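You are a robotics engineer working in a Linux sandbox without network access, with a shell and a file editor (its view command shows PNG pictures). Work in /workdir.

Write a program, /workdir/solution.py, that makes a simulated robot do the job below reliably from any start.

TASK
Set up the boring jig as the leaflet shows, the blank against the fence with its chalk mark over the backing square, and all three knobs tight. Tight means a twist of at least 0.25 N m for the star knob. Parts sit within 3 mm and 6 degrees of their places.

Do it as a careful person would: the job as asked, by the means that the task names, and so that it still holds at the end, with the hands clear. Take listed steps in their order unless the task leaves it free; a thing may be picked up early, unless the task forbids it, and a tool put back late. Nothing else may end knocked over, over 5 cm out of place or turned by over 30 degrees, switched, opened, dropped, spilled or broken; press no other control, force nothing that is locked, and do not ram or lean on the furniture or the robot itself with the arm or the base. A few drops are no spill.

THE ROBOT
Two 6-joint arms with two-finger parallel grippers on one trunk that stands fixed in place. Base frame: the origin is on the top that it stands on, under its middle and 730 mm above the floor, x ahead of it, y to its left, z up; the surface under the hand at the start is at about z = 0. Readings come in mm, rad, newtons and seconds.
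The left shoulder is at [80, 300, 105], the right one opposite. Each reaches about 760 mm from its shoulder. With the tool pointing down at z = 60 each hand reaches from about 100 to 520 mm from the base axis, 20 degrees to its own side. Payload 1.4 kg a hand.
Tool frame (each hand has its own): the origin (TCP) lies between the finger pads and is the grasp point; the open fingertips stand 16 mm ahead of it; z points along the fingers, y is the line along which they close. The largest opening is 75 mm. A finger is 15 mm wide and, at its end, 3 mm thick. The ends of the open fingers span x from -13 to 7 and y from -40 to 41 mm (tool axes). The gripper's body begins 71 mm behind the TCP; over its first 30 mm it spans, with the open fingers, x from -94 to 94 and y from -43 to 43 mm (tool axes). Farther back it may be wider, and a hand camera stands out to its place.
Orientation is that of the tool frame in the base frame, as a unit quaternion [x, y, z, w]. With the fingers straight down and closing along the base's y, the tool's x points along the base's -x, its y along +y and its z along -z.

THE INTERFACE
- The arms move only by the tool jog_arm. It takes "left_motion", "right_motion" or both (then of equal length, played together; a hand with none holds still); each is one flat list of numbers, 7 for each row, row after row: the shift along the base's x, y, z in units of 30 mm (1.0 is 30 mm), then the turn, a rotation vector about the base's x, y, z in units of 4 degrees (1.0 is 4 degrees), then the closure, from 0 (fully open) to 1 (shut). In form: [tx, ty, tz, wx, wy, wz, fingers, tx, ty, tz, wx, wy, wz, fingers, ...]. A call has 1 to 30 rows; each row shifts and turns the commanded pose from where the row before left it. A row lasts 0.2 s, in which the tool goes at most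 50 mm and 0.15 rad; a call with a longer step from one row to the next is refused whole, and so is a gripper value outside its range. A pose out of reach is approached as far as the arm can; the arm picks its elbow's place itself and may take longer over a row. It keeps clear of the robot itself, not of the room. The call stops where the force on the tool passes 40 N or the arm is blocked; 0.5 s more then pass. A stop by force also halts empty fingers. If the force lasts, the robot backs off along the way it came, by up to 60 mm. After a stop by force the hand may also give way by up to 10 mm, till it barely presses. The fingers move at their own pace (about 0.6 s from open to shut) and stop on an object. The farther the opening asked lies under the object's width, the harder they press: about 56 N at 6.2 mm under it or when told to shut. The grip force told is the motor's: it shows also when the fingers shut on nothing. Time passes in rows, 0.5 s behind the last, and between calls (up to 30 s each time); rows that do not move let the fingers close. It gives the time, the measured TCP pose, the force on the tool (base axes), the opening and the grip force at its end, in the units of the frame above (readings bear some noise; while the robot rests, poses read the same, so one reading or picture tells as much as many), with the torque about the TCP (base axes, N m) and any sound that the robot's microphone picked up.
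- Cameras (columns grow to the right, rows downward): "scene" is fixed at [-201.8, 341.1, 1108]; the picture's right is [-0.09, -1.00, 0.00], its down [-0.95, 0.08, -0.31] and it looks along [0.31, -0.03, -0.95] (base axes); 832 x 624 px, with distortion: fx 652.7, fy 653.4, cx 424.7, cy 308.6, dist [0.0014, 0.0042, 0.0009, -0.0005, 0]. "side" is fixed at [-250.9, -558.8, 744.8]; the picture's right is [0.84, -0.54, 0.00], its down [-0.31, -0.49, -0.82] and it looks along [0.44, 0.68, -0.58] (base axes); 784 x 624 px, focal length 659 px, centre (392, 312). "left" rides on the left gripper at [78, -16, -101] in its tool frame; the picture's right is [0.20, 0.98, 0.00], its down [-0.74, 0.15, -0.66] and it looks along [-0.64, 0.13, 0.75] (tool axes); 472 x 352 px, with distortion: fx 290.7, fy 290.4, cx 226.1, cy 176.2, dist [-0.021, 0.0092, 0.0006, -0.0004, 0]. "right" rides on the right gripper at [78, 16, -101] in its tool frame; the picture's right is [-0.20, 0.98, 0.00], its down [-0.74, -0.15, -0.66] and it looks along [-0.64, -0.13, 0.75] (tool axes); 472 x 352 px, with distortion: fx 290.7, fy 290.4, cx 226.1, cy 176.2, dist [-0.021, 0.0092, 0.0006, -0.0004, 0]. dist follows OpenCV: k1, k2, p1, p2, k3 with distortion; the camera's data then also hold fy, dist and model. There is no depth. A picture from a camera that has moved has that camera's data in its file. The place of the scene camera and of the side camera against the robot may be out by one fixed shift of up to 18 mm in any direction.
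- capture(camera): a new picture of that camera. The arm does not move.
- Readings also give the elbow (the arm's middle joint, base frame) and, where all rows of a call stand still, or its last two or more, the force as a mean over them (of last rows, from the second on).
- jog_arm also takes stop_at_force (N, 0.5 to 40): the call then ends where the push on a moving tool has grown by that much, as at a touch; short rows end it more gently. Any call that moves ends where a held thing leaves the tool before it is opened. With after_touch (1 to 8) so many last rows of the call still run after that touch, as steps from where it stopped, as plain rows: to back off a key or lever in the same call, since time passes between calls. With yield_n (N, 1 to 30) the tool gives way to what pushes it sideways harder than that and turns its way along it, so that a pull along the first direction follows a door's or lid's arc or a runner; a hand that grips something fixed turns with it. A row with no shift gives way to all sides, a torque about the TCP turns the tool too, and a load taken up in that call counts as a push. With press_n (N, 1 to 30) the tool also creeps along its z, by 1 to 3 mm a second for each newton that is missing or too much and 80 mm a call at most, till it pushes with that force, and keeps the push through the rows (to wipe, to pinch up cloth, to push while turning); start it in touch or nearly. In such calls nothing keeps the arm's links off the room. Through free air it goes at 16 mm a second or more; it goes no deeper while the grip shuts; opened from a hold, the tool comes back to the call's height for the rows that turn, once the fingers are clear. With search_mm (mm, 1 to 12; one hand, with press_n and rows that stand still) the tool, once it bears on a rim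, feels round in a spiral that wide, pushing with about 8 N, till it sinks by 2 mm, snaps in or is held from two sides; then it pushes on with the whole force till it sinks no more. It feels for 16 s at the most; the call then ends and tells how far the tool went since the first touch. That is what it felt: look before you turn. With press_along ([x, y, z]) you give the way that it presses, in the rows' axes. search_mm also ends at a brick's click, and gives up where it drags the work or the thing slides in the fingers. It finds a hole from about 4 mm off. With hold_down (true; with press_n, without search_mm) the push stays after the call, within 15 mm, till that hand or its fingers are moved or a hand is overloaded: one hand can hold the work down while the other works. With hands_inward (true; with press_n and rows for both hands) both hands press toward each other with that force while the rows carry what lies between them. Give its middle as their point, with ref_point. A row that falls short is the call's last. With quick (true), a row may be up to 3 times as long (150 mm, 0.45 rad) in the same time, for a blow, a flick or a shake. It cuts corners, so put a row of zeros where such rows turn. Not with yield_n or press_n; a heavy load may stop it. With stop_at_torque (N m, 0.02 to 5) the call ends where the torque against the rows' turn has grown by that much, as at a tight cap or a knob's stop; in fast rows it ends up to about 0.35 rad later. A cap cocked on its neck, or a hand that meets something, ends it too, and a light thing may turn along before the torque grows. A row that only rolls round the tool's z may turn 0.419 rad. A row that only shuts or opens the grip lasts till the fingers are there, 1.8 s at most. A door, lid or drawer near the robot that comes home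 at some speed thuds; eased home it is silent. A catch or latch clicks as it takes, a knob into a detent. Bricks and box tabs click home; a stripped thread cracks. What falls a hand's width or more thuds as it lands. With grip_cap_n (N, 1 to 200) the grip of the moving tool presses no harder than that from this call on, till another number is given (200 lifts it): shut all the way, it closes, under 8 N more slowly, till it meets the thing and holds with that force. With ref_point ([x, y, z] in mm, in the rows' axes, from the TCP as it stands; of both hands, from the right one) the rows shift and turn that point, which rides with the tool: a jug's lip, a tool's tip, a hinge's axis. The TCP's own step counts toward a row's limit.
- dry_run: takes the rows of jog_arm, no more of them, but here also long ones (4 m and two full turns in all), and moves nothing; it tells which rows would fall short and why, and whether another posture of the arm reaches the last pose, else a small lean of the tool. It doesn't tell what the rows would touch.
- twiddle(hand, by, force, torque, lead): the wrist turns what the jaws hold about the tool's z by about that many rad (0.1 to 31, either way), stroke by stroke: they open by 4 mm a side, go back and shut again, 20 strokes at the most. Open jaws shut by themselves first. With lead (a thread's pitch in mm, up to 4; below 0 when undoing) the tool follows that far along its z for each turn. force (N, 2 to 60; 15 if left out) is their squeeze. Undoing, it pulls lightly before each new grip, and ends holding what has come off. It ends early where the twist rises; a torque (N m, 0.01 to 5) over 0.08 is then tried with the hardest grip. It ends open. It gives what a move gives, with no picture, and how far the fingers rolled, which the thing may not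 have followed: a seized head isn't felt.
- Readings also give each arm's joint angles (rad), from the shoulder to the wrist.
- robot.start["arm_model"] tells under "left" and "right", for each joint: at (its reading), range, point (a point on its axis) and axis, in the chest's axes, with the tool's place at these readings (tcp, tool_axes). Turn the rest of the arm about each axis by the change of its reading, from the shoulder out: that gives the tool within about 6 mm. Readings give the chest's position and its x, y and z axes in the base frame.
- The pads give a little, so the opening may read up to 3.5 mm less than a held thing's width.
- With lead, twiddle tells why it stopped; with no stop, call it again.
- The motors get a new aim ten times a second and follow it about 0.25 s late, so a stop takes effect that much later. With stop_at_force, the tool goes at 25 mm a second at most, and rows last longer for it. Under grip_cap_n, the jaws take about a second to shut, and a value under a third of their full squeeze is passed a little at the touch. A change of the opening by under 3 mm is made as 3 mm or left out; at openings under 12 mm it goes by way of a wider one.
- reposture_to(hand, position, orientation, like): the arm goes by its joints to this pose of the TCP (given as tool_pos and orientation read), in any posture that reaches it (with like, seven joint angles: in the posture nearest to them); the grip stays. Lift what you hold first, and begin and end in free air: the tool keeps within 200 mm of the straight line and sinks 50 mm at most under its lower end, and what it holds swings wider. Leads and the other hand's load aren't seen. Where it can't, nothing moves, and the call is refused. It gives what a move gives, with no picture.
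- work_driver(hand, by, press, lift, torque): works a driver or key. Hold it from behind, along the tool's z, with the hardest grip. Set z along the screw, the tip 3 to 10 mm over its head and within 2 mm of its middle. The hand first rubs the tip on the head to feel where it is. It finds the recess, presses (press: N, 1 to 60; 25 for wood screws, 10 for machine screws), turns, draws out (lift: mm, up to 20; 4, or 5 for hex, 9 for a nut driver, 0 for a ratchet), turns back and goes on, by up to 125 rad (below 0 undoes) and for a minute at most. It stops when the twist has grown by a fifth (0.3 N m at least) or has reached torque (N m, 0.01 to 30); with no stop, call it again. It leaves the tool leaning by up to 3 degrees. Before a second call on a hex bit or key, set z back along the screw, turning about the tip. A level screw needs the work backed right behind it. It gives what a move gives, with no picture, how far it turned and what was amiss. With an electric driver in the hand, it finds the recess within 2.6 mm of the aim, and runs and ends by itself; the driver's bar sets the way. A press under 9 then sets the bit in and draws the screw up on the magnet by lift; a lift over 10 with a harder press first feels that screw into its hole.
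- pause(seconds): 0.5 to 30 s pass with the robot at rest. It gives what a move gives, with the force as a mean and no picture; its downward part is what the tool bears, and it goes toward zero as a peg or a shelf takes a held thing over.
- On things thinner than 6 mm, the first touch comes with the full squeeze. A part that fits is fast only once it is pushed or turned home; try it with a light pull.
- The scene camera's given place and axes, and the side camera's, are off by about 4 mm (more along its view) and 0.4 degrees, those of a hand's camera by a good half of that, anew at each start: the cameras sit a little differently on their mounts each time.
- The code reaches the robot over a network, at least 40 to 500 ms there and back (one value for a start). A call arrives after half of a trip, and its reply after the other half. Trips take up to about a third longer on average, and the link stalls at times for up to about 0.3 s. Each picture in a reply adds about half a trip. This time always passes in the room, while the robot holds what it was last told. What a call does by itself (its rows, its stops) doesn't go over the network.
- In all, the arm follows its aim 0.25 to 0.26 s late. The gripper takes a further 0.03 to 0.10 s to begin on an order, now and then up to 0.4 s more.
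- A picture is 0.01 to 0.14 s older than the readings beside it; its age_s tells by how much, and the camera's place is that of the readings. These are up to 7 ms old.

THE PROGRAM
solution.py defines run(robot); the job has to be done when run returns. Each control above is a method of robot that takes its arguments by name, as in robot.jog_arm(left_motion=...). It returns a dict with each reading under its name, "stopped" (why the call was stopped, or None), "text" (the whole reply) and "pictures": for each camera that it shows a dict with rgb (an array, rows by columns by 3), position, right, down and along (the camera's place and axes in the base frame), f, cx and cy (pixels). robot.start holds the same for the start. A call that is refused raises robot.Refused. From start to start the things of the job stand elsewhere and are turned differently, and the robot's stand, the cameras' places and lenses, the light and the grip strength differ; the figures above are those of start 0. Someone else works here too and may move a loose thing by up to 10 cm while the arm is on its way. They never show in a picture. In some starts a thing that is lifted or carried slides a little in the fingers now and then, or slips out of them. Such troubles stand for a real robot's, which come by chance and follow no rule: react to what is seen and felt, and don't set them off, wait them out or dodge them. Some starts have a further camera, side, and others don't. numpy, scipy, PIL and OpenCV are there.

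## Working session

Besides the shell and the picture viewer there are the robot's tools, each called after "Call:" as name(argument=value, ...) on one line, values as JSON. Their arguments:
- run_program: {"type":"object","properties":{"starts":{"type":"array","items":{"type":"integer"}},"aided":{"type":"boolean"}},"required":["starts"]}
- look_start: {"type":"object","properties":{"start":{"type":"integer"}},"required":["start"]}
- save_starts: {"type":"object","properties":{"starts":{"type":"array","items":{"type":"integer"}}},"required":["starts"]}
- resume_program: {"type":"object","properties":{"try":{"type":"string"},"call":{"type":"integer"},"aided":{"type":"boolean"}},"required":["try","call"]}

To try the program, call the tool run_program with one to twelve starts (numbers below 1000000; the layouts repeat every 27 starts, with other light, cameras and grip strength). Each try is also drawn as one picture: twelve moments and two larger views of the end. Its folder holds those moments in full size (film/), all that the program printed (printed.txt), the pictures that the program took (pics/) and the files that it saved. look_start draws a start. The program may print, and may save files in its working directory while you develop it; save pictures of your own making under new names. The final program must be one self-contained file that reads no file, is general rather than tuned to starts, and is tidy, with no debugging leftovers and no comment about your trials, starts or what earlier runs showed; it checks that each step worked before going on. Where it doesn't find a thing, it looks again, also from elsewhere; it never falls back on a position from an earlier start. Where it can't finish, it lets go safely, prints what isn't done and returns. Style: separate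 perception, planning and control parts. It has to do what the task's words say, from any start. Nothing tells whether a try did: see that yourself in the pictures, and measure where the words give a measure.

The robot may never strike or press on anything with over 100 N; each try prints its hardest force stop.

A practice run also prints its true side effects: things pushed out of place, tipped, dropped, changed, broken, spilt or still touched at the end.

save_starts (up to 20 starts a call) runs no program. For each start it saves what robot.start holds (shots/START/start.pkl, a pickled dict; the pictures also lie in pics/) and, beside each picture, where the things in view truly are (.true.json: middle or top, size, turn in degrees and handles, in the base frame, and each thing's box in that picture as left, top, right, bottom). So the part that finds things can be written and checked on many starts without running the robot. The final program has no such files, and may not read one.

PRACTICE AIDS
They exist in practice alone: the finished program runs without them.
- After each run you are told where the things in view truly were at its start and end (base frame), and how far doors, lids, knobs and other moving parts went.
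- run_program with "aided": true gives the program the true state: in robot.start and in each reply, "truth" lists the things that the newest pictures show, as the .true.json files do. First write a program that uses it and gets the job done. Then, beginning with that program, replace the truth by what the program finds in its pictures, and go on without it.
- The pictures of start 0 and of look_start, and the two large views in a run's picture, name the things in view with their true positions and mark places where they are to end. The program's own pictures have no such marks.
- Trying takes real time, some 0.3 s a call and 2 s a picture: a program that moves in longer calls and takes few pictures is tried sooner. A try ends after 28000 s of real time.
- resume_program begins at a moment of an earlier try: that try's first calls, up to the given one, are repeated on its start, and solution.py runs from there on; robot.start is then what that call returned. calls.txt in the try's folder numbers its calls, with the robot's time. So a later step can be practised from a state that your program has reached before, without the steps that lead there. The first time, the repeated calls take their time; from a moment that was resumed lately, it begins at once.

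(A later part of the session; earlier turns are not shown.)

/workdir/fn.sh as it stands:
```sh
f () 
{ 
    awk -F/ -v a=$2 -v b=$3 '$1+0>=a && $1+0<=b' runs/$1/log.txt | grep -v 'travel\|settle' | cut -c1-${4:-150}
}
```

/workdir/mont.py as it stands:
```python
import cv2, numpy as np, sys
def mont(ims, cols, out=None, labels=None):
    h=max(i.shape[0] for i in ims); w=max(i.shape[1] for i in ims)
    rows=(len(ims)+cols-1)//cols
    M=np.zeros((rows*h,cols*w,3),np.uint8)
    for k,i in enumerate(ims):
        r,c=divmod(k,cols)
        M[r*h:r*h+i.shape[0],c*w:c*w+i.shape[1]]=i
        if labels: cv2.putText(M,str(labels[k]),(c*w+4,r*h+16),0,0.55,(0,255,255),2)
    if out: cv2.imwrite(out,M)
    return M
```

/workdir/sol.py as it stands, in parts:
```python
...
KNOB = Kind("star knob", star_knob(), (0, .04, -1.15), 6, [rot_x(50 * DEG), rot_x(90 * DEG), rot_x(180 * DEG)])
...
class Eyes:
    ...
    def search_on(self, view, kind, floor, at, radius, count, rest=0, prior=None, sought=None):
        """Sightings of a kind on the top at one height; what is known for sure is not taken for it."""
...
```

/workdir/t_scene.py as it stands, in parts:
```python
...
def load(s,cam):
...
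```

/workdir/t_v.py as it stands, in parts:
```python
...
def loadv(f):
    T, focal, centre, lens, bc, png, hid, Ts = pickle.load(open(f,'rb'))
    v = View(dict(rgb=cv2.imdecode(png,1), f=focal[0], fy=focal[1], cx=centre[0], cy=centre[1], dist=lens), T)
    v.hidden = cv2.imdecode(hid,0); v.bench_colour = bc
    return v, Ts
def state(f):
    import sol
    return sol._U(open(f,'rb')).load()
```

```bash
cd /workdir; cat dev_tail.py; cat build.py
```

```text
import sys, pickle, io, time, base64, zlib, os
np.set_printoptions(linewidth=200, suppress=True, precision=2)
_LOG = []; _REC = []; SKIP = (); LIMIT = 2400
def log(*a):
    if not _REC and "LOUD" not in os.environ: return
    if not _LOG: _LOG.append(open('log.txt', 'w'))
    print('%d/%.0f' % (_REC[0].n, _REC[0].t) if _REC else '', *[round(float(x), 2) if isinstance(x, (float, np.floating)) else x for x in a], file=_LOG[0], flush=True)
def show(T): return np.r_[T[:3, 3], np.degrees(turn_of(T[:3, :3]))]
def keep(name, *data):
    if _REC: pickle.dump(data, open(name + '.pkl', 'wb'))
def overlay(view, things, zoom=1.5, others=()):
    im = cv2.resize(view.rgb[..., ::-1], None, fx=zoom, fy=zoom, interpolation=cv2.INTER_CUBIC)
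    for c in cv2.findContours(view.hidden.astype(np.uint8), cv2.RETR_LIST, cv2.CHAIN_APPROX_SIMPLE)[0]:
        cv2.polylines(im, [(c * zoom).astype(np.int32)], True, (255, 128, 0), 1)
    for k, (shape, T) in enumerate(things):
        uv = visible_edges(view, shape, T, others)[1]
        for p in uv: cv2.circle(im, tuple(np.round(((p + .5) * zoom - .5) * 16).astype(int).tolist()), 10, ((0, 255, 0), (0, 0, 255))[k % 2], -1, cv2.LINE_AA, 4)
    return im
def snap(view, name, things, others=()):
    if _REC:
        cv2.imwrite('o_%04d_%s.jpg' % (_REC[0].n, name), overlay(view, things, 1.5, others))
        pickle.dump((view.T, view.focal, view.centre, view.lens, view.bench_colour, cv2.imencode('.png', view.rgb)[1], cv2.imencode('.png', view.hidden)[1], [T for _, T in things]), open('v_%04d_%s.pkl' % (_REC[0].n, name), 'wb'))
class Rec:
    def __init__(s, robot, n=0): s._r = robot; s.n = n; s.t = 0; s.start = robot.start; s.Refused = robot.Refused; _REC[:] = [s]
    def __getattr__(s, k):
        f = getattr(s._r, k)
        def g(**a):
            if s.t > LIMIT: raise SystemExit
            r = f(**a); s.n += 1; s.t = r.get('time', s.t); return r
        return g
class _P(pickle.Pickler):
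    def persistent_id(s, o):
        if isinstance(o, Rec): return 'robot'
        if isinstance(o, Kind): return 'kind ' + o.name
        if isinstance(o, type) and globals().get(o.__name__) is o and o.__module__ == Kind.__module__: return 'class ' + o.__name__
class _U(pickle.Unpickler):
    def persistent_load(s, i):
        if i == 'robot': return _REC[0] if _REC else None
        if i[:5] == 'class': return globals()[i[6:]]
        return next(k for k in list(globals().values()) if isinstance(k, Kind) and k.name == i[5:])
_DONE = [0]
def checkpoint(hands, **extra):
    if not _REC: return
    _DONE[0] = extra.setdefault('done', _DONE[0])
    for a in hands.arms: a.reply = {k: v for k, v in a.reply.items() if k != 'pictures'}
    with open('state_%04d.pkl' % _REC[0].n, 'wb') as f: _P(f).dump(dict(hands=hands, n=_REC[0].n, **extra))
def restore(robot, blob):
    Rec(robot); d = _U(io.BytesIO(zlib.decompress(base64.b64decode(blob)))).load(); _REC[0].n = d['n']
    job = Job.__new__(Job); h = job.hands = d['hands']; job.world, job.eyes, job.planner = h.world, h.eyes, h.planner
    job.parts = {}; job.steps = leaflet_steps(); job.done = _DONE[0] = d['done']
    return job, d
_run = run
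def run(robot):
    try:
        if 'STATE' in globals():
            job, d = restore(robot, STATE)
            return experiment(job, d) if 'experiment' in globals() else job.work()
        _run(Rec(robot))
    except SystemExit: log('exit')
    except Exception:
        import traceback; log(traceback.format_exc()); print(traceback.format_exc()[-300:])
import glob,sys,re,base64,zlib
final='final' in sys.argv
parts=[f for f in sorted(glob.glob('/workdir/src/*.py'))]
text='\n\n'.join(open(f).read().rstrip('\n')+'\n' for f in parts)
dev=text+'\n\n'+open('/workdir/dev_tail.py').read()
open('/workdir/sol.py','w').write(dev)
extra=[a for a in sys.argv[1:] if a.endswith('.py')]
if final: out=''.join(l.replace('#FINAL ','') for l in text.splitlines(True) if not l.rstrip().endswith('#DEV'))
else:
    out=dev+''.join('\n\n'+open(f).read() for f in extra)
    for a in sys.argv[1:]:
        if a.endswith('.pkl'): out+='\nSTATE=%r\n'%base64.b64encode(zlib.compress(open(a,'rb').read()))
        elif '=' in a: out+='\n'+a+'\n'
compile(out,'solution.py','exec')
if 'offline' not in sys.argv: open('/workdir/solution.py','w').write(out)
print(len(out.splitlines()),'lines')
```

```bash
cd /workdir && . fn.sh; for r in 136 148 155; do echo == $r; grep -n -B12 -A3 'out of reach' runs/024_start$r/log.txt | cut -c1-170; done
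```

```text
== 136
667-761/1610     gripped 40.3 42 52.4
668-763/1617     travel 17 [0.07 1.17 0.03]
669-764/1622     travel 13 [-1.3  -1.03  0.43]
670-765/1622   base 0.55 0.69 301 [-0.28 -1.6  -0.78 -0.09  0.29  0.02]
671-765/1622   in hand 0.61 168 [-0.26  0.25  0.02] [ 0.01  0.23 -0.05]
672-767/1630     gauge [-0.93  0.33 -1.19] [ 1.1 -3.5  2.1]
673-769/1632     settle [ 1.19 -0.83 -0.42] [ 0.33  0.16 -0.26  0.24 -0.02 -0.93]
674-770/1632   base 0.58 0.73 291 [ 1.27  0.96 -0.25 -0.15  0.38  0.19]
675-771/1636     settle [ 0.51 -0.7  -0.88] [ 0.33  0.26 -0.39  0.24  0.08 -0.92]
676-772/1638     settle [ 0.3  -0.28 -0.54] [ 0.34  0.29 -0.38  0.18  0.15 -0.83]
677-773/1640     peck (0, 0, 0) [-0.47 -0.71 -1.  ] [ 2.4 -6.4  5.7]
678-775/1645     pull [-0.19  0.46  0.72] [-7.4 13.2 -9.7] 0.08 40.3
679:778/1648 TROUBLE a pose is out of reach
680-778/1648  wrench right 0 [-10. 230.]
681-780/1656     travel 27 [-0.63 -1.41 -0.02]
682-781/1661     travel 16 [ 1.08  0.79 -0.46]
== 148
530-590/1354     travel 17 [-0.83  0.61  1.82]
531-591/1359     travel 14 [0.57 0.77 5.43]
532-592/1359   base 0.67 0.73 295 [ 1.01 -0.72  0.21 -0.08 -0.02 -0.27]
533-592/1359   in hand 0.52 141 [-0.24  0.15 -0.07] [ 0.16  0.3  -0.15]
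534-592/1359   or slid 0.55 143 [-0.55  0.17  0.37] [ 0.22  0.29 -0.24]
535-594/1366     gauge [ 0.17  0.12 -1.78] [ 0.9 -0.5  1.7]
536-596/1368     settle [-0.31 -0.24 -0.84] [-0.07 -0.35 -0.38  0.28 -0.16 -0.61]
537-597/1368   base 0.66 0.71 280 [-0.31 -0.46 -0.29 -0.09  0.05 -0.26]
538-598/1372     settle [-0.23 -0.18 -1.25] [-0.05 -0.32 -0.34  0.25 -0.16 -0.57]
539-599/1374     settle [ 0.17  0.05 -2.04] [-0.03 -0.3  -0.3   0.2  -0.13 -0.56]
540-600/1377     peck (0, 0, 0) [ 0.72  0.27 -0.92] [ 1.4 -1.7  2.8]
541-602/1381     pull [0.21 0.16 0.65] [-3.2  5.5 -7.2] 0.06 36.7
542:605/1384 TROUBLE a pose is out of reach
543-605/1384  wrench right 0 [-10. 230.]
544-606/1391     travel 24 [0.29 0.5  1.26]
545-607/1396     travel 16 [-1.09  0.12  0.87]
== 155
361-408/974  plan right 12 10.29 61 False 0.0 [-85. -48.  11.]
362-409/980     travel 6 [-0.61  1.12 -1.43]
363-410/980   examine blank [1.46 0.85 0.78 0.75 0.44 0.78] [-1.2   0.03 -0.1  -0.01  0.03 -0.28]
364-410/980   slid 1.46 0.85 0.78 0.26 [-1.18  0.04 -0.09]
365-410/980   examine clamp bar [1.38 0.81 0.78 1.38 0.8  0.77] [ 0.19 -0.14  0.78 -0.02 -0.03 -0.2 ]
366-410/980   slid 1.39 0.81 0.77 1.0 [ 0.1  -0.15  0.84]
367-412/985     settle [0.31 0.24 0.87] [ 0.23 -0.06  0.21 -0.28 -0.09  0.07]
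368-413/987     creep [0.9  0.41 0.31] [-0.3  0.4  0.2]
369-414/989     gripped 45.2 46 51.0
370-416/996     travel 18 [0.05 1.37 4.05]
371-417/996   in hand 0.77 150 [-0.87  0.2   0.26] [0.08 0.58 0.  ]
372-418/999     lower [-1.2  -1.8  -0.85] [-1.1 -2.5 -0.6]
373:420/1001 TROUBLE a pose is out of reach
374-422/1010     travel 34 [0.85 1.44 0.13]
375-423/1016     travel 16 [-2.16  1.75  0.06]
376-424/1016   examine blank [1.22 0.71 0.69 1.18 0.69 0.69] [ 1.83 -1.93 -0.86 -0.07 -0.07 -0.16]
```

```bash
cd /workdir && . fn.sh; grep -h 'TROUBLE\|search\|survey\|STEP' runs/024_start153/log.txt | cut -c1-600; cat src/6_calibration.py
```

```text
23/63   search ['star knob']
24/63   search ['star knob']
25/63   search ['star knob']
26/63   search ['star knob']
28/176   search ['star knob']
30/194   search ['star knob']
32/207   search ['star knob']
34/228   search ['star knob']
37/248   search ['star knob']
39/260   search ['star knob']
41/270   search ['star knob']
65/344   search ['star knob']
67/355   search ['star knob']
69/368   search ['star knob']
69/368 survey [('base', 276, 150, 38, 1.0), ('aflet', 596, 125, 137, 1.0), ('board', 328, 399, 6, 0.9), ('fence', 417, 153, 15, 1.22), ('blank', 301, -201, 10, 1.11), ('older', 205, 386, 9, 1.01), ('p bar', 372, -80, 6, 1.32), ('quare', 90, -97, 5, 1.09), ('block', 284, -73, 13, 1.24), (' knob', 458, 338, 11, 0.81), (' knob', 285, 371, 26, 0.67), ('p pin', 111, 179, 17, 1.32), ('p pin', 463, 393, 17, 1.24), ('asher', 319, 430, 24, 0.99), ('asher', 269, 429, 24, 0.87)] ['star knob']
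69/368 STEP backing square
158/517 STEP fence
185/574 STEP left washer
210/624 STEP right washer
235/677 STEP left star knob
324/894 STEP right star knob
404/1109 STEP left stop pin
437/1160 STEP right stop pin
466/1219 STEP heel block
492/1281 STEP blank
504/1312 TROUBLE the fingers met something on their way down
565/1444 STEP clamp bar
592/1502 STEP clamp star knob
594/1509   search ['star knob']
595/1509   search ['star knob']
596/1509   search ['star knob']
597/1509   search ['star knob']
599/1605   search ['star knob']
601/1616   search ['star knob']
603/1627   search ['star knob']
605/1645   search ['star knob']
607/1659   search ['star knob']
609/1667   search ['star knob']
611/1674   search ['star knob']
613/1683   search ['star knob']
616/1697   search ['star knob']
618/1709   search ['star knob']
618/1709 TROUBLE no star knob is to be seen
622/1730   search ['star knob']
623/1730   search ['star knob']
624/1730   search ['star knob']
625/1730   search ['star knob']
627/1823   search ['star knob']
629/1834   search ['star knob']
631/1844   search ['star knob']
633/1860   search []
# ======================================================================================
# Perception: where the hand truly is
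# ======================================================================================

FINGER_CORNERS = np.array([(5.8, 0.15, 16.45), (6.65, 2.65, 16.4), (6.85, 7.45, -11.25), (7, 23.75, -50.7),
                           (-5.6, -0.1, 15.35), (-45.3, 1.6, -31)])


def finger_outline(opening, origin):
    """The edges of the open fingers that their camera sees, as a shape about the given point of the tool."""
    marks = []
    for side in (1, -1):
        corners = FINGER_CORNERS * (1, side, 1) + (0, side * opening / 2, 0) - origin
        for a, b, start, end in ((1, 2, .12, .88), (2, 3, .12, .88), (0, 1, .2, .8), (4, 5, .06, .8), (0, 4, .25, .8)):
            edge = corners[b] - corners[a]
            marks.append(line_edges(corners[a] + start * edge, corners[a] + end * edge, 1))
    return Shape([], marks)


def camera_mount(shots):
    """The camera's true pose in the tool frame, from where the open fingers show in its pictures."""
    mount = shots[0].mount
    fingers = finger_outline(np.mean([shot.opening for shot in shots]), mount[:3, 3])
    views = [View(shot.picture, mount) for shot in shots]
    origin = pose(at=mount[:3, 3])
    fits = [fit_shape(views, fingers, shifted(origin, mount[:3, :2] @ start), belief((.25,) * 3, (2.5,) * 3),
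                      reaches=(8, 6, 4, 3, 2.5, 2.5), expected=origin)
            for start in ((0, 0), (3, 0), (-3, 0), (0, 3), (0, -3))]
    best = max(fits, key=lambda fit: fit.support)
    log('mount', best.support, show(inverse(origin) @ best.T))  #DEV
    return origin @ inverse(best.T) @ mount


@dataclass
class Shot:
    """A hand camera's picture with the arm's state at that time."""
    picture: dict
    joints: np.ndarray
    opening: float
    mount: np.ndarray


class ArmModel:
    """Maps joint readings to the true poses of the links, the tool and its camera.

    Its errors are: six joint offsets, the sag of four joints under the hand's weight, the tool's turn and shift
    on the wrist, the tilt of the whole arm about x and y, and by how much the tool is off in the home pose.
    """
    USUAL = np.r_[np.array([0, .5, 0, 0, 0, 0]) * DEG, .002, 0, .006, .007, 0, 0, 0, -1, 0, -1, 0, -.8 * DEG, 0, 0, 0]
    SPREAD = np.r_[np.repeat([.6, 3], 3) * DEG, np.full(4, .003), np.repeat([.4 * DEG, 2.5], 3), .3 * DEG, .6 * DEG, 2, 2, 2]
    HOME = np.array([0, .45, 1.33, 1.38, np.pi / 2, 0])
    SWING_PLAY = 0.13 * DEG

    def __init__(self, sign):
        self.sign = sign
        self.mount = None
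        self.calibrated = False
        self.set_errors(self.USUAL)

    def set_errors(self, errors):
        self.errors = errors
        self.wrist, self.foot = pose(turn(errors[10:13]), errors[13:16]), pose(turn(np.r_[errors[16:18], 0]))
        self.foot[:3, 3] = errors[18:] + (link_frames(self.HOME, self.sign)[6] - self.tool(self.HOME))[:3, 3]

    def bend(self, q):
        """What the true joint angles exceed the readings by."""
        frames = link_frames(q, self.sign)
        weight = apply(frames[5], (10, 0, 80))
        axes = [frames[1][:3, 1], frames[2][:3, 1], frames[3][:3, 1], -self.sign * frames[4][:3, 0]]
        levers = [axis @ np.cross(weight - frame[:3, 3], -UP) for axis, frame in zip(axes, frames[1:5])]
        return self.errors[:6] + np.r_[0, self.errors[6:10] * (np.array(levers) - (300, 230, 0, 0)) / 100, 0]

    def frames(self, q):
        frames = [self.foot @ frame for frame in link_frames(q + self.bend(q), self.sign)]
        return frames[:6] + [frames[6] @ self.wrist]

    def tool(self, q):
        return self.frames(q)[6]

    def joints_for(self, T):
        """The readings at which the tool truly is at T, or None if the arm cannot get there."""
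        q = solve_joints(inverse(self.foot) @ T @ inverse(self.wrist), self.sign)
        if joint_room(q) < -0.07:
            return None
        q = q - self.bend(q - self.errors[:6])
        return q if joint_room(q) > 0.012 else None

    def calibrate(self, sightings, base, freedom):
        """Fits the errors to (joints, camera pose used, fit of the base); gives the base's pose and each one's misfit.

        The base lies level at its known height; freedom tells how well its x, y and yaw are known.
        """
        noise = np.diag(np.r_[np.full(3, 0.13 * DEG), np.full(3, 0.35)] ** 2)
        weights = [np.linalg.cholesky(np.linalg.inv(np.linalg.inv(fit.information + 1e-6 * np.eye(6)) + noise)).T
                   for _, _, fit in sightings]

        def adopt(x):
            self.set_errors(self.USUAL + self.SPREAD * x[3:])
            return nudged(base, np.r_[0, 0, x[2] * freedom[2], x[:2] * freedom[:2], 0])

        def misfits(x):
            T = adopt(x)
            return [weight @ difference(used @ inverse(self.tool(q) @ self.mount) @ T, fit.T)
                    for (q, used, fit), weight in zip(sightings, weights)]

        x = np.r_[np.zeros(3), (self.errors - self.USUAL) / self.SPREAD]
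        for loss in ("linear", "soft_l1"):
            x = least_squares(lambda x: np.concatenate([x, *misfits(x)]), x, loss=loss, f_scale=2, max_nfev=7).x
        misses = np.linalg.norm(misfits(x), axis=1)
        log('calibrate', len(sightings), misses.round(1), np.degrees(self.errors[:6]).round(1), np.degrees(self.errors[16:18]), self.errors[18:].round(1))  #DEV
        return adopt(x), misses
```

```bash
cd /workdir && cat t_v.py m.py t_sv.py ed.py; ls runs/024_start153 | grep search | head -70 | tr '\n' ' '; python3 - <<'E'
import json
for t in json.load(open('shots/18/pics/000_scene.true.json')) if isinstance(json.load(open('shots/18/pics/000_scene.true.json')),list) else json.load(open('shots/18/pics/000_scene.true.json')).get('things',[]):
    if 'knob' in str(t): print(t)
E
. fn.sh; f 024_start153 630 650
```

```text
from sol import *
import pickle, glob
def loadv(f):
    T, focal, centre, lens, bc, png, hid, Ts = pickle.load(open(f,'rb'))
    v = View(dict(rgb=cv2.imdecode(png,1), f=focal[0], fy=focal[1], cx=centre[0], cy=centre[1], dist=lens), T)
    v.hidden = cv2.imdecode(hid,0); v.bench_colour = bc
    return v, Ts
def state(f):
    import sol
    return sol._U(open(f,'rb')).load()
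import sys,glob,cv2
from mont import mont
# m.py cols scale run:call ...
cols=int(sys.argv[1]); sc=float(sys.argv[2]); ims=[];lab=[]
for a in sys.argv[3:]:
    r,c=a.split(':')
    for k in c.split(','):
        for f in sorted(glob.glob('runs/%s/o_%04d_*.jpg'%(r,int(k))))[:1]:
            im=cv2.imread(f); s=sc*708/im.shape[1]; ims.append(cv2.resize(im,(int(708*sc),int(528*sc)),interpolation=cv2.INTER_AREA)); lab.append(r[4:]+' '+f.split('/o_')[1][:-4])
mont(ims,cols,'v/a.png',lab)
from t_scene import *
import sol
sol.log=lambda *a:None
class R: pass
def truths(s):
    out=[]
    for ss in (s%27,s%27+27):
      for cam in ('scene','side','left','right'):
        try: tr=json.load(open('shots/%d/pics/000_%s.true.json'%(ss,cam)))['things']
        except Exception: continue
        for t in tr:
            if t['name'] in N and not any(np.linalg.norm(np.subtract(t['centre'],c['centre']))<8 for c in out): out.append(t)
    return out
def first(s):
    r=R(); r.start=pickle.load(open('shots/%d/start.pkl'%s,'rb')); job=Job(r); eyes,world=job.eyes,job.world; views=[]
    for camera in eyes.fixed_cameras:
        view = eyes.fixed_view(camera, r.start["pictures"][camera])
        seen = eyes.base_in(view, world.base and world.base.T)
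        if seen is not None:
            if world.base is None: world.set_base(pose(rot_z(-np.pi/2),(228 if seen[0,3]<253 else 278,round(seen[1,3]/50)*50 if abs(seen[1,3]-round(seen[1,3]/50)*50)<20 else seen[1,3],38)))
            eyes.register(camera, view, seen); views.append(view)
    eyes.find_leaflet(views)
    for view in views: eyes.scan(view,eyes.missing())
    return job,views
if __name__=='__main__':
  for s in range(int(sys.argv[1]),int(sys.argv[2])):
    t0=time.time(); job,views=first(s); tr=truths(s); res=[]
    for stage in (0,1):
        if stage:
            for v in views: job.eyes.scan(v,job.eyes.missing(),thorough=True)
        bad=[]
        for th in job.world.things:
            if th.kind in N.values():
                c=[t for t in tr if N[t['name']] is th.kind]
                d=min([np.linalg.norm(th.T[:2,3]-t['centre'][:2]) for t in c] or [999])
                if d>14: bad.append('%s(%d,%d,%d m%.2f%s)'%(th.kind.name.split()[-1],*th.T[:3,3],th.merit,'?' if len(c)<STOCK[th.kind] else ''))
        res.append('false %s miss %s'%(bad,[k.name.split()[-1] for k in job.eyes.missing()]))
    print(s,len(views),res[0],'||',res[1] if res[1]!=res[0] else '=',round(time.time()-t0),flush=True)
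def sub(path, old, new, count=1):
    path='/workdir/src/'+path+'.py'; s=open(path).read(); assert old in s, (path, old[:60]); open(path,'w').write(s.replace(old,new,count))
def between(path, a, b, new):
    path='/workdir/src/'+path+'.py'; s=open(path).read(); i=s.index(a); j=s.index(b,i) if b else len(s); open(path,'w').write(s[:i]+new+s[j:])
o_0023_search.jpg o_0024_search.jpg o_0025_search.jpg o_0026_search.jpg o_0028_search.jpg o_0030_search.jpg o_0032_search.jpg o_0034_search.jpg o_0037_search.jpg o_0039_search.jpg o_0041_search.jpg o_0065_search.jpg o_0067_search.jpg o_0069_search.jpg o_0594_search.jpg o_0595_search.jpg o_0596_search.jpg o_0597_search.jpg o_0599_search.jpg o_0601_search.jpg o_0603_search.jpg o_0605_search.jpg o_0607_search.jpg o_0609_search.jpg o_0611_search.jpg o_0613_search.jpg o_0616_search.jpg o_0618_search.jpg o_0622_search.jpg o_0623_search.jpg o_0624_search.jpg o_0625_search.jpg o_0627_search.jpg o_0629_search.jpg o_0631_search.jpg o_0633_search.jpg v_0023_search.pkl v_0024_search.pkl v_0025_search.pkl v_0026_search.pkl v_0028_search.pkl v_0030_search.pkl v_0032_search.pkl v_0034_search.pkl v_0037_search.pkl v_0039_search.pkl v_0041_search.pkl v_0065_search.pkl v_0067_search.pkl v_0069_search.pkl v_0594_search.pkl v_0595_search.pkl v_0596_search.pkl v_0597_search.pkl v_0599_search.pkl v_0601_search.pkl v_0603_search.pkl v_0605_search.pkl v_0607_search.pkl v_0609_search.pkl v_0611_search.pkl v_0613_search.pkl v_0616_search.pkl v_0618_search.pkl v_0622_search.pkl v_0623_search.pkl v_0624_search.pkl v_0625_search.pkl v_0627_search.pkl v_0629_search.pkl {'name': 'star knob', 'centre': [372.0, 496.0, 15.0], 'size': [42.0, 38.0, 24.0], 'yaw': 113.0, 'tilt': 50, 'foot_top_z': [-14.0, 44.0], 'box': [158, 245, 178, 269]}
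{'name': 'star knob', 'centre': [460.0, 338.0, 12.0], 'size': [42.0, 38.0, 24.0], 'yaw': 172.0, 'tilt': 0, 'foot_top_z': [0.0, 24.0], 'box': [241, 185, 264, 210]}
{'name': 'star knob', 'centre': [288.0, 371.0, 27.0], 'size': [42.0, 38.0, 24.0], 'yaw': 169.0, 'tilt': 0, 'foot_top_z': [15.0, 39.0], 'box': [228, 278, 253, 304]}
{'name': 'knob board', 'centre': [330.0, 398.0, 14.0], 'size': [124.0, 160.0, 28.0], 'yaw': -89.0, 'tilt': 0, 'foot_top_z': [0.0, 28.0], 'box': [187, 224, 269, 324]}
631/1844   search ['star knob']
633/1860   search []
635/1874   examine star knob [0.47 0.43 0.42 0.3  0.3  0.39] [-0.66  3.25 -2.83  0.11  1.69  0.52]
635/1874   examine knob board [1.14 0.77 0.57 0.21 0.15 0.54] [-0.33 -1.51 -0.03 -0.05  0.01 -0.47]
635/1874  plan left 45 2.9 57 False 0.0 [103. -48.  12.]
637/1879   examine star knob [0.52 0.43 0.46 0.49 0.41 0.46] [-0.47 -0.28 -1.39 -0.97 -2.45 -0.75]
637/1879   examine knob board [0.79 0.64 0.47 0.22 0.2  0.44] [-1.5  -2.47 -0.   -0.    0.   -0.49]
641/1888     creep [ 0.2  -0.17 -1.03] [ 1.5 -0.2  0.1]
642/1890     gripped 40.4 42 59.2
646/1904   in hand 0.4 212 [-0.77  0.13 -0.32] [-0.07 -0.6   0.02]
646/1904   or slid 0.48 214 [-1.9   0.33  1.07] [-0.18 -1.03  0.2 ]
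647/1908     lower [-0.    1.6   3.59] [ 0.  -1.2  0.1]
648/1910     lower [0.72 0.3  0.06] [1.1 0.2 1.2]
```

```bash
cd /workdir && python3 m.py 2 1 024_start153:23,633,635,637
```

```text
(no output)
```

View /workdir/v/a.png

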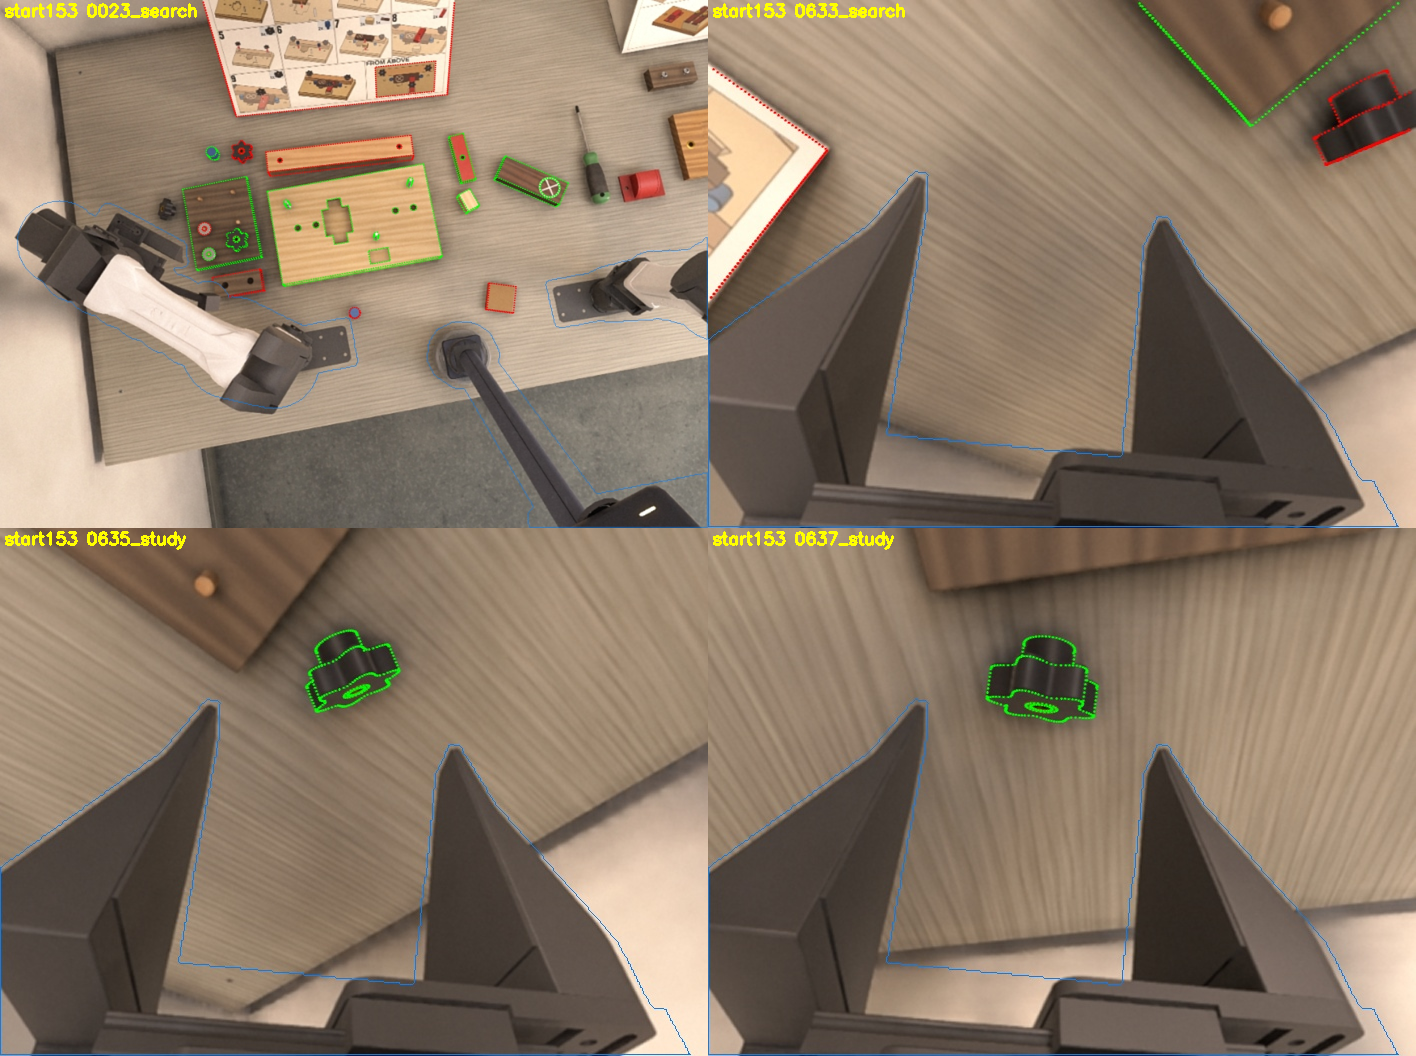

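```bash
cd /workdir && cat > t_k1.py <<'E'
from t_v import *
import sol
sol.log=lambda *a:None
d=state(sorted(glob.glob('runs/024_start153/state_*.pkl'))[0]); h=d['hands']; eyes=h.eyes
for col in ((0,.04,-1.15),(-.07,.055,-1.12)):
    KNOB.colour=col
    for n in (23,24,25,26,633):
        v,Ts=loadv('runs/024_start153/v_%04d_search.pkl'%n)
        out=[]
        for rest in range(4):
            for s in eyes.search_on(v,KNOB,0.,np.array([372,496,0.]),30,1,rest): out.append((rest,s.T[:3,3].round().tolist(),round(s.merit,2),round(s.support,2),round(s.contrast,2)))
        print(col,n,out)
E
python3 t_k1.py
```

```text
(0, 0.04, -1.15) 23 [(0, [370.0, 495.0, 12.0], np.float64(0.39), np.float64(0.35), np.float64(0.43)), (1, [376.0, 501.0, 15.0], np.float64(0.3), np.float64(0.3), np.float64(0.39)), (2, [361.0, 496.0, 19.0], np.float64(0.27), np.float64(0.3), np.float64(0.35)), (3, [375.0, 500.0, 12.0], np.float64(0.34), np.float64(0.31), np.float64(0.42))]
(0, 0.04, -1.15) 24 [(0, [363.0, 490.0, 12.0], np.float64(0.38), np.float64(0.28), np.float64(0.52)), (1, [361.0, 494.0, 15.0], np.float64(0.38), np.float64(0.29), np.float64(0.5)), (2, [363.0, 492.0, 19.0], np.float64(0.34), np.float64(0.26), np.float64(0.49)), (3, [367.0, 501.0, 12.0], np.float64(0.33), np.float64(0.28), np.float64(0.46))]
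(0, 0.04, -1.15) 25 [(0, [369.0, 494.0, 12.0], np.float64(0.36), np.float64(0.33), np.float64(0.41)), (1, [376.0, 501.0, 15.0], np.float64(0.28), np.float64(0.28), np.float64(0.39)), (2, [361.0, 496.0, 19.0], np.float64(0.32), np.float64(0.35), np.float64(0.35)), (3, [374.0, 499.0, 12.0], np.float64(0.36), np.float64(0.32), np.float64(0.43))]
(0, 0.04, -1.15) 26 [(0, [367.0, 496.0, 12.0], np.float64(0.35), np.float64(0.32), np.float64(0.42)), (1, [362.0, 494.0, 15.0], np.float64(0.37), np.float64(0.3), np.float64(0.48)), (2, [363.0, 489.0, 19.0], np.float64(0.35), np.float64(0.39), np.float64(0.34)), (3, [367.0, 501.0, 12.0], np.float64(0.32), np.float64(0.28), np.float64(0.44))]
(0, 0.04, -1.15) 633 [(0, [377.0, 491.0, 12.0], np.float64(0.14), np.float64(0.14), np.float64(0.39)), (1, [373.0, 494.0, 15.0], np.float64(0.58), np.float64(0.52), np.float64(0.44)), (2, [375.0, 491.0, 19.0], np.float64(0.12), np.float64(0.12), np.float64(0.4)), (3, [377.0, 495.0, 12.0], np.float64(0.13), np.float64(0.13), np.float64(0.39))]
(-0.07, 0.055, -1.12) 23 [(0, [369.0, 494.0, 12.0], np.float64(0.43), np.float64(0.31), np.float64(0.53)), (1, [374.0, 501.0, 15.0], np.float64(0.35), np.float64(0.26), np.float64(0.52)), (2, [361.0, 496.0, 19.0], np.float64(0.39), np.float64(0.35), np.float64(0.42)), (3, [372.0, 497.0, 12.0], np.float64(0.42), np.float64(0.31), np.float64(0.52))]
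(-0.07, 0.055, -1.12) 24 [(0, [367.0, 496.0, 12.0], np.float64(0.49), np.float64(0.34), np.float64(0.55)), (1, [361.0, 494.0, 15.0], np.float64(0.45), np.float64(0.29), np.float64(0.61)), (2, [363.0, 496.0, 19.0], np.float64(0.42), np.float64(0.3), np.float64(0.54)), (3, [369.0, 499.0, 12.0], np.float64(0.4), np.float64(0.26), np.float64(0.6))]
(-0.07, 0.055, -1.12) 25 [(0, [369.0, 494.0, 12.0], np.float64(0.45), np.float64(0.33), np.float64(0.52)), (1, [373.0, 499.0, 15.0], np.float64(0.37), np.float64(0.27), np.float64(0.53)), (2, [371.0, 491.0, 19.0], np.float64(0.36), np.float64(0.28), np.float64(0.5)), (3, [374.0, 499.0, 12.0], np.float64(0.44), np.float64(0.32), np.float64(0.53))]
(-0.07, 0.055, -1.12) 26 [(0, [367.0, 496.0, 12.0], np.float64(0.45), np.float64(0.32), np.float64(0.55)), (1, [362.0, 494.0, 15.0], np.float64(0.46), np.float64(0.3), np.float64(0.6)), (2, [363.0, 489.0, 19.0], np.float64(0.51), np.float64(0.39), np.float64(0.5)), (3, [367.0, 501.0, 12.0], np.float64(0.39), np.float64(0.28), np.float64(0.54))]
(-0.07, 0.055, -1.12) 633 [(0, [377.0, 491.0, 12.0], np.float64(0.19), np.float64(0.14), np.float64(0.53)), (1, [373.0, 494.0, 15.0], np.float64(0.96), np.float64(0.59), np.float64(0.63)), (2, [375.0, 491.0, 19.0], np.float64(0.29), np.float64(0.21), np.float64(0.55)), (3, [377.0, 495.0, 12.0], np.float64(0.2), np.float64(0.15), np.float64(0.51))]
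```

```bash
cd /workdir && cat src/4_vision.py
```

```text
# ======================================================================================
# Perception: pictures and shape fitting
# ======================================================================================

def camera_pose(picture):
    """The camera's pose as the robot reports it."""
    axes = np.array([picture["right"], picture["down"], picture["along"]]).T
    return pose(Rotation.from_matrix(axes).as_matrix(), picture["position"])


class View:
    """A picture with its camera's pose and a mask of what the robot hides in it."""

    def __init__(self, picture, T):
        self.rgb = picture["rgb"]
        self.focal = np.array([picture["f"], picture.get("fy", picture["f"])])
        self.centre = np.array([picture["cx"], picture["cy"]])
        self.lens = picture.get("dist", np.zeros(5))
        self.T = T
        self.tone = cv2.GaussianBlur(np.sqrt(self.rgb.astype(np.float32) / 255), (0, 0), 0.7)
        self.hidden = np.zeros(self.rgb.shape[:2], np.uint8)
        self.bench_colour = np.zeros(3)

    @property
    def eye(self):
        return self.T[:3, 3]

    def depth(self, points):
        return (points - self.eye) @ self.T[:3, 2]

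    def scale(self, point):
        """Pixels per mm at a point."""
        return self.focal[0] / max(self.depth(point), 20)

    def pixels(self, points):
        local = (points - self.eye) @ self.T[:3, :3]
        x, y = np.moveaxis(local[..., :2] / np.maximum(local[..., 2:], 1), -1, 0)
        x, y = np.clip(x, -4, 4), np.clip(y, -4, 4)
        k1, k2, p1, p2 = self.lens[:4]
        r2 = np.minimum(x * x + y * y, 2)
        radial = 1 + k1 * r2 + k2 * r2 * r2
        bent = np.stack([x * radial + 2 * p1 * x * y + p2 * (r2 + 2 * x * x),
                         y * radial + p1 * (r2 + 2 * y * y) + 2 * p2 * x * y], -1)
        return bent * self.focal + self.centre

    def point_at(self, uv, z):
        """The point at height z that shows at pixel uv."""
        aim = np.array(uv, float)
        for _ in range(3):
            ray = self.T[:3, :3] @ np.r_[(aim - self.centre) / self.focal, 1]
            aim += uv - self.pixels(self.eye + 100 * ray)
        return self.eye + ray * (z - self.eye[2]) / min(ray[2], -1e-3)

    def shows(self, uv):
        """Whether the pixels lie in the picture and are not hidden by the robot."""
        rows, columns = self.hidden.shape
        u, v = np.round(uv[..., 0]).astype(int), np.round(uv[..., 1]).astype(int)
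        inside = (u >= 2) & (v >= 2) & (u < columns - 2) & (v < rows - 2)
        return inside & (self.hidden[np.clip(v, 0, rows - 1), np.clip(u, 0, columns - 1)] == 0)

    def paint(self, image, points, grow=0):
        """Marks what lies before the camera of a convex set of points in an image, grown by some pixels."""
        ahead = self.depth(points) - 25
        front, back = points[ahead > 0, None], points[ahead <= 0]
        share = ahead[ahead > 0, None] / (ahead[ahead > 0, None] - ahead[ahead <= 0])
        points = np.vstack([front[:, 0], (front + share[..., None] * (back - front)).reshape(-1, 3)])
        if len(points) > 2:
            hull = cv2.convexHull(np.round(self.pixels(points) * 8).astype(np.int32))
            cv2.fillConvexPoly(image, hull, 1, shift=3)
            if grow >= 1:
                cv2.polylines(image, [hull], True, 1, 2 * round(grow), shift=3)

    def hide_solids(self, solids, margin):
        for solid in solids:
            self.paint(self.hidden, solid.corners, margin * self.scale(solid.corners.mean(0)))

    def hide_balls(self, spheres, margin):
        for *centre, radius in spheres:
            centre = np.array(centre)
            if self.depth(centre) > radius + 20:
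                u, v = self.pixels(centre)
                cv2.circle(self.hidden, (round(u), round(v)), round((radius + margin) * self.scale(centre)), 1, -1)

    def without(self, things, others=()):
        """A copy in which the edges of known things are hidden too, so that they cannot be taken for another's."""
        view = copy.copy(self)
        marks = np.zeros_like(self.hidden)
        for thing in things:
            u, v = np.round(visible_edges(self, thing.kind.shape, thing.T, others, 1)[1]).astype(int).T
            marks[v, u] = 1
        view.hidden = self.hidden | cv2.dilate(marks, np.ones((4, 4), np.uint8))
        return view


def sample(image, uv):
    uv = uv.astype(np.float32)
    return cv2.remap(image, uv[..., 0], uv[..., 1], cv2.INTER_LINEAR, borderMode=cv2.BORDER_REPLICATE)


def visible_edges(view, shape, T, others=(), spacing=3.0):
    """The shape's edge samples that the view shows: points in the shape, pixels and pixel normals."""
    eye = apply(inverse(T), view.eye)
    edges = shape.edges(eye)
    edges = edges[::max(1, round(spacing / (1.5 * view.scale(T[:3, 3]))))]
    points = apply(T, edges[:, :3])
    uv = view.pixels(points)
    keep = view.shows(uv) & (view.depth(points) > 20)
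    edges, points, uv = edges[keep], points[keep], uv[keep]
    keep = np.ones(len(edges), bool)
    for solid in shape.solids:
        keep &= ~solid.hides(eye, edges[:, :3])
    for solid in others:
        keep &= ~solid.hides(view.eye, points)
    edges, points, uv = edges[keep], points[keep], uv[keep]
    along = unit(view.pixels(points + 0.2 * edges[:, 3:] @ T[:3, :3].T) - uv)
    return edges[:, :3], uv, np.c_[along[:, 1], -along[:, 0]]


def nearest_edges(view, uv, normals, reach):
    """For each sample: how far along its normal the picture's likeliest edge lies, and its contrast."""
    offsets = np.arange(-reach - 1, reach + 1.01, 0.5)
    line = uv[:, None] + offsets[:, None] * normals[:, None]
    across = np.c_[-normals[:, 1], normals[:, 0]][:, None]
    profile = sum(sample(view.tone, line + side * across) for side in (-1.2, 0, 1.2)) / 3
    slope = np.linalg.norm(profile[:, 2:] - profile[:, :-2], axis=2)
    inner, offsets = slope[:, 1:-1], offsets[2:-2]
    peaks = (inner >= slope[:, 2:]) & (inner > slope[:, :-2]) & view.shows(line[:, 2:-2])
    merit = peaks * inner * np.exp(-0.5 * (offsets / (0.7 * reach)) ** 2)
    best, rows = merit.argmax(1), np.arange(len(uv))
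    before, peak, after = (slope[rows, best + k] for k in range(3))
    fine = 0.25 * (before - after) / np.minimum(before - 2 * peak + after, -1e-6)
    return offsets[best] + np.clip(fine, -0.5, 0.5), np.where(merit.max(1) > 0, peak, 0)


def edge_trust(contrast):
    return contrast ** 2 / (contrast ** 2 + 0.02 ** 2)


@dataclass
class Fit:
    """A fitted pose, the share of its edges that the pictures bear out, and the pictures' information on it."""
    T: np.ndarray
    support: float = 0.
    count: int = 0
    information: np.ndarray = field(default_factory=lambda: np.zeros((6, 6)))


def belief(turns, shifts, axes=np.eye(3)):
    """The information matrix of a pose known to so many degrees and mm about and along the given axes."""
    frame = np.kron(np.eye(2), axes)
    return frame @ np.diag(np.r_[np.multiply(turns, DEG), shifts] ** -2.) @ frame.T


def fit_shape(views, shape, T, prior, others=(), reaches=(6, 4, 3, 2, 2), expected=None):
    """Moves the shape from T until its edges lie on those of the pictures; the prior holds it near expected."""
    expected = T if expected is None else expected
    for reach in reaches:
        matches = []
        for view in views:
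            points, uv, normals = visible_edges(view, shape, T, others)
            if len(points):
                offsets, contrast = nearest_edges(view, uv, normals, reach)
                matches.append((view, points, uv + offsets[:, None] * normals, normals, edge_trust(contrast)))
        if not matches:
            return Fit(T)
        for _ in range(3):
            slopes, misses, weights = [], [], []
            for view, points, targets, normals, trust in matches:
                world = apply(T, points)
                local = (world - view.eye) @ view.T[:3, :3]
                gain = normals * view.focal / local[:, 2:]
                pull = np.c_[gain, -(gain * local[:, :2]).sum(1) / local[:, 2]] @ view.T[:3, :3].T
                miss = ((targets - view.pixels(world)) * normals).sum(1)
                slopes.append(np.hstack([np.cross(world - T[:3, 3], pull), pull]))
                misses.append(miss)
                weights.append(trust / (1 + (miss / (0.35 * reach)) ** 2) ** 2)
            slopes, misses, weights = np.vstack(slopes), np.concatenate(misses), np.concatenate(weights)
            worth = 4 * weights * min(1, 60 / len(weights))  # neighbouring samples share their errors
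            information = slopes.T @ (slopes * worth[:, None])
            pull = slopes.T @ (worth * misses) - prior @ difference(T, expected)
            T = nudged(T, np.linalg.solve(information + prior, pull))
    return Fit(T, weights.mean(), len(weights), information)
```

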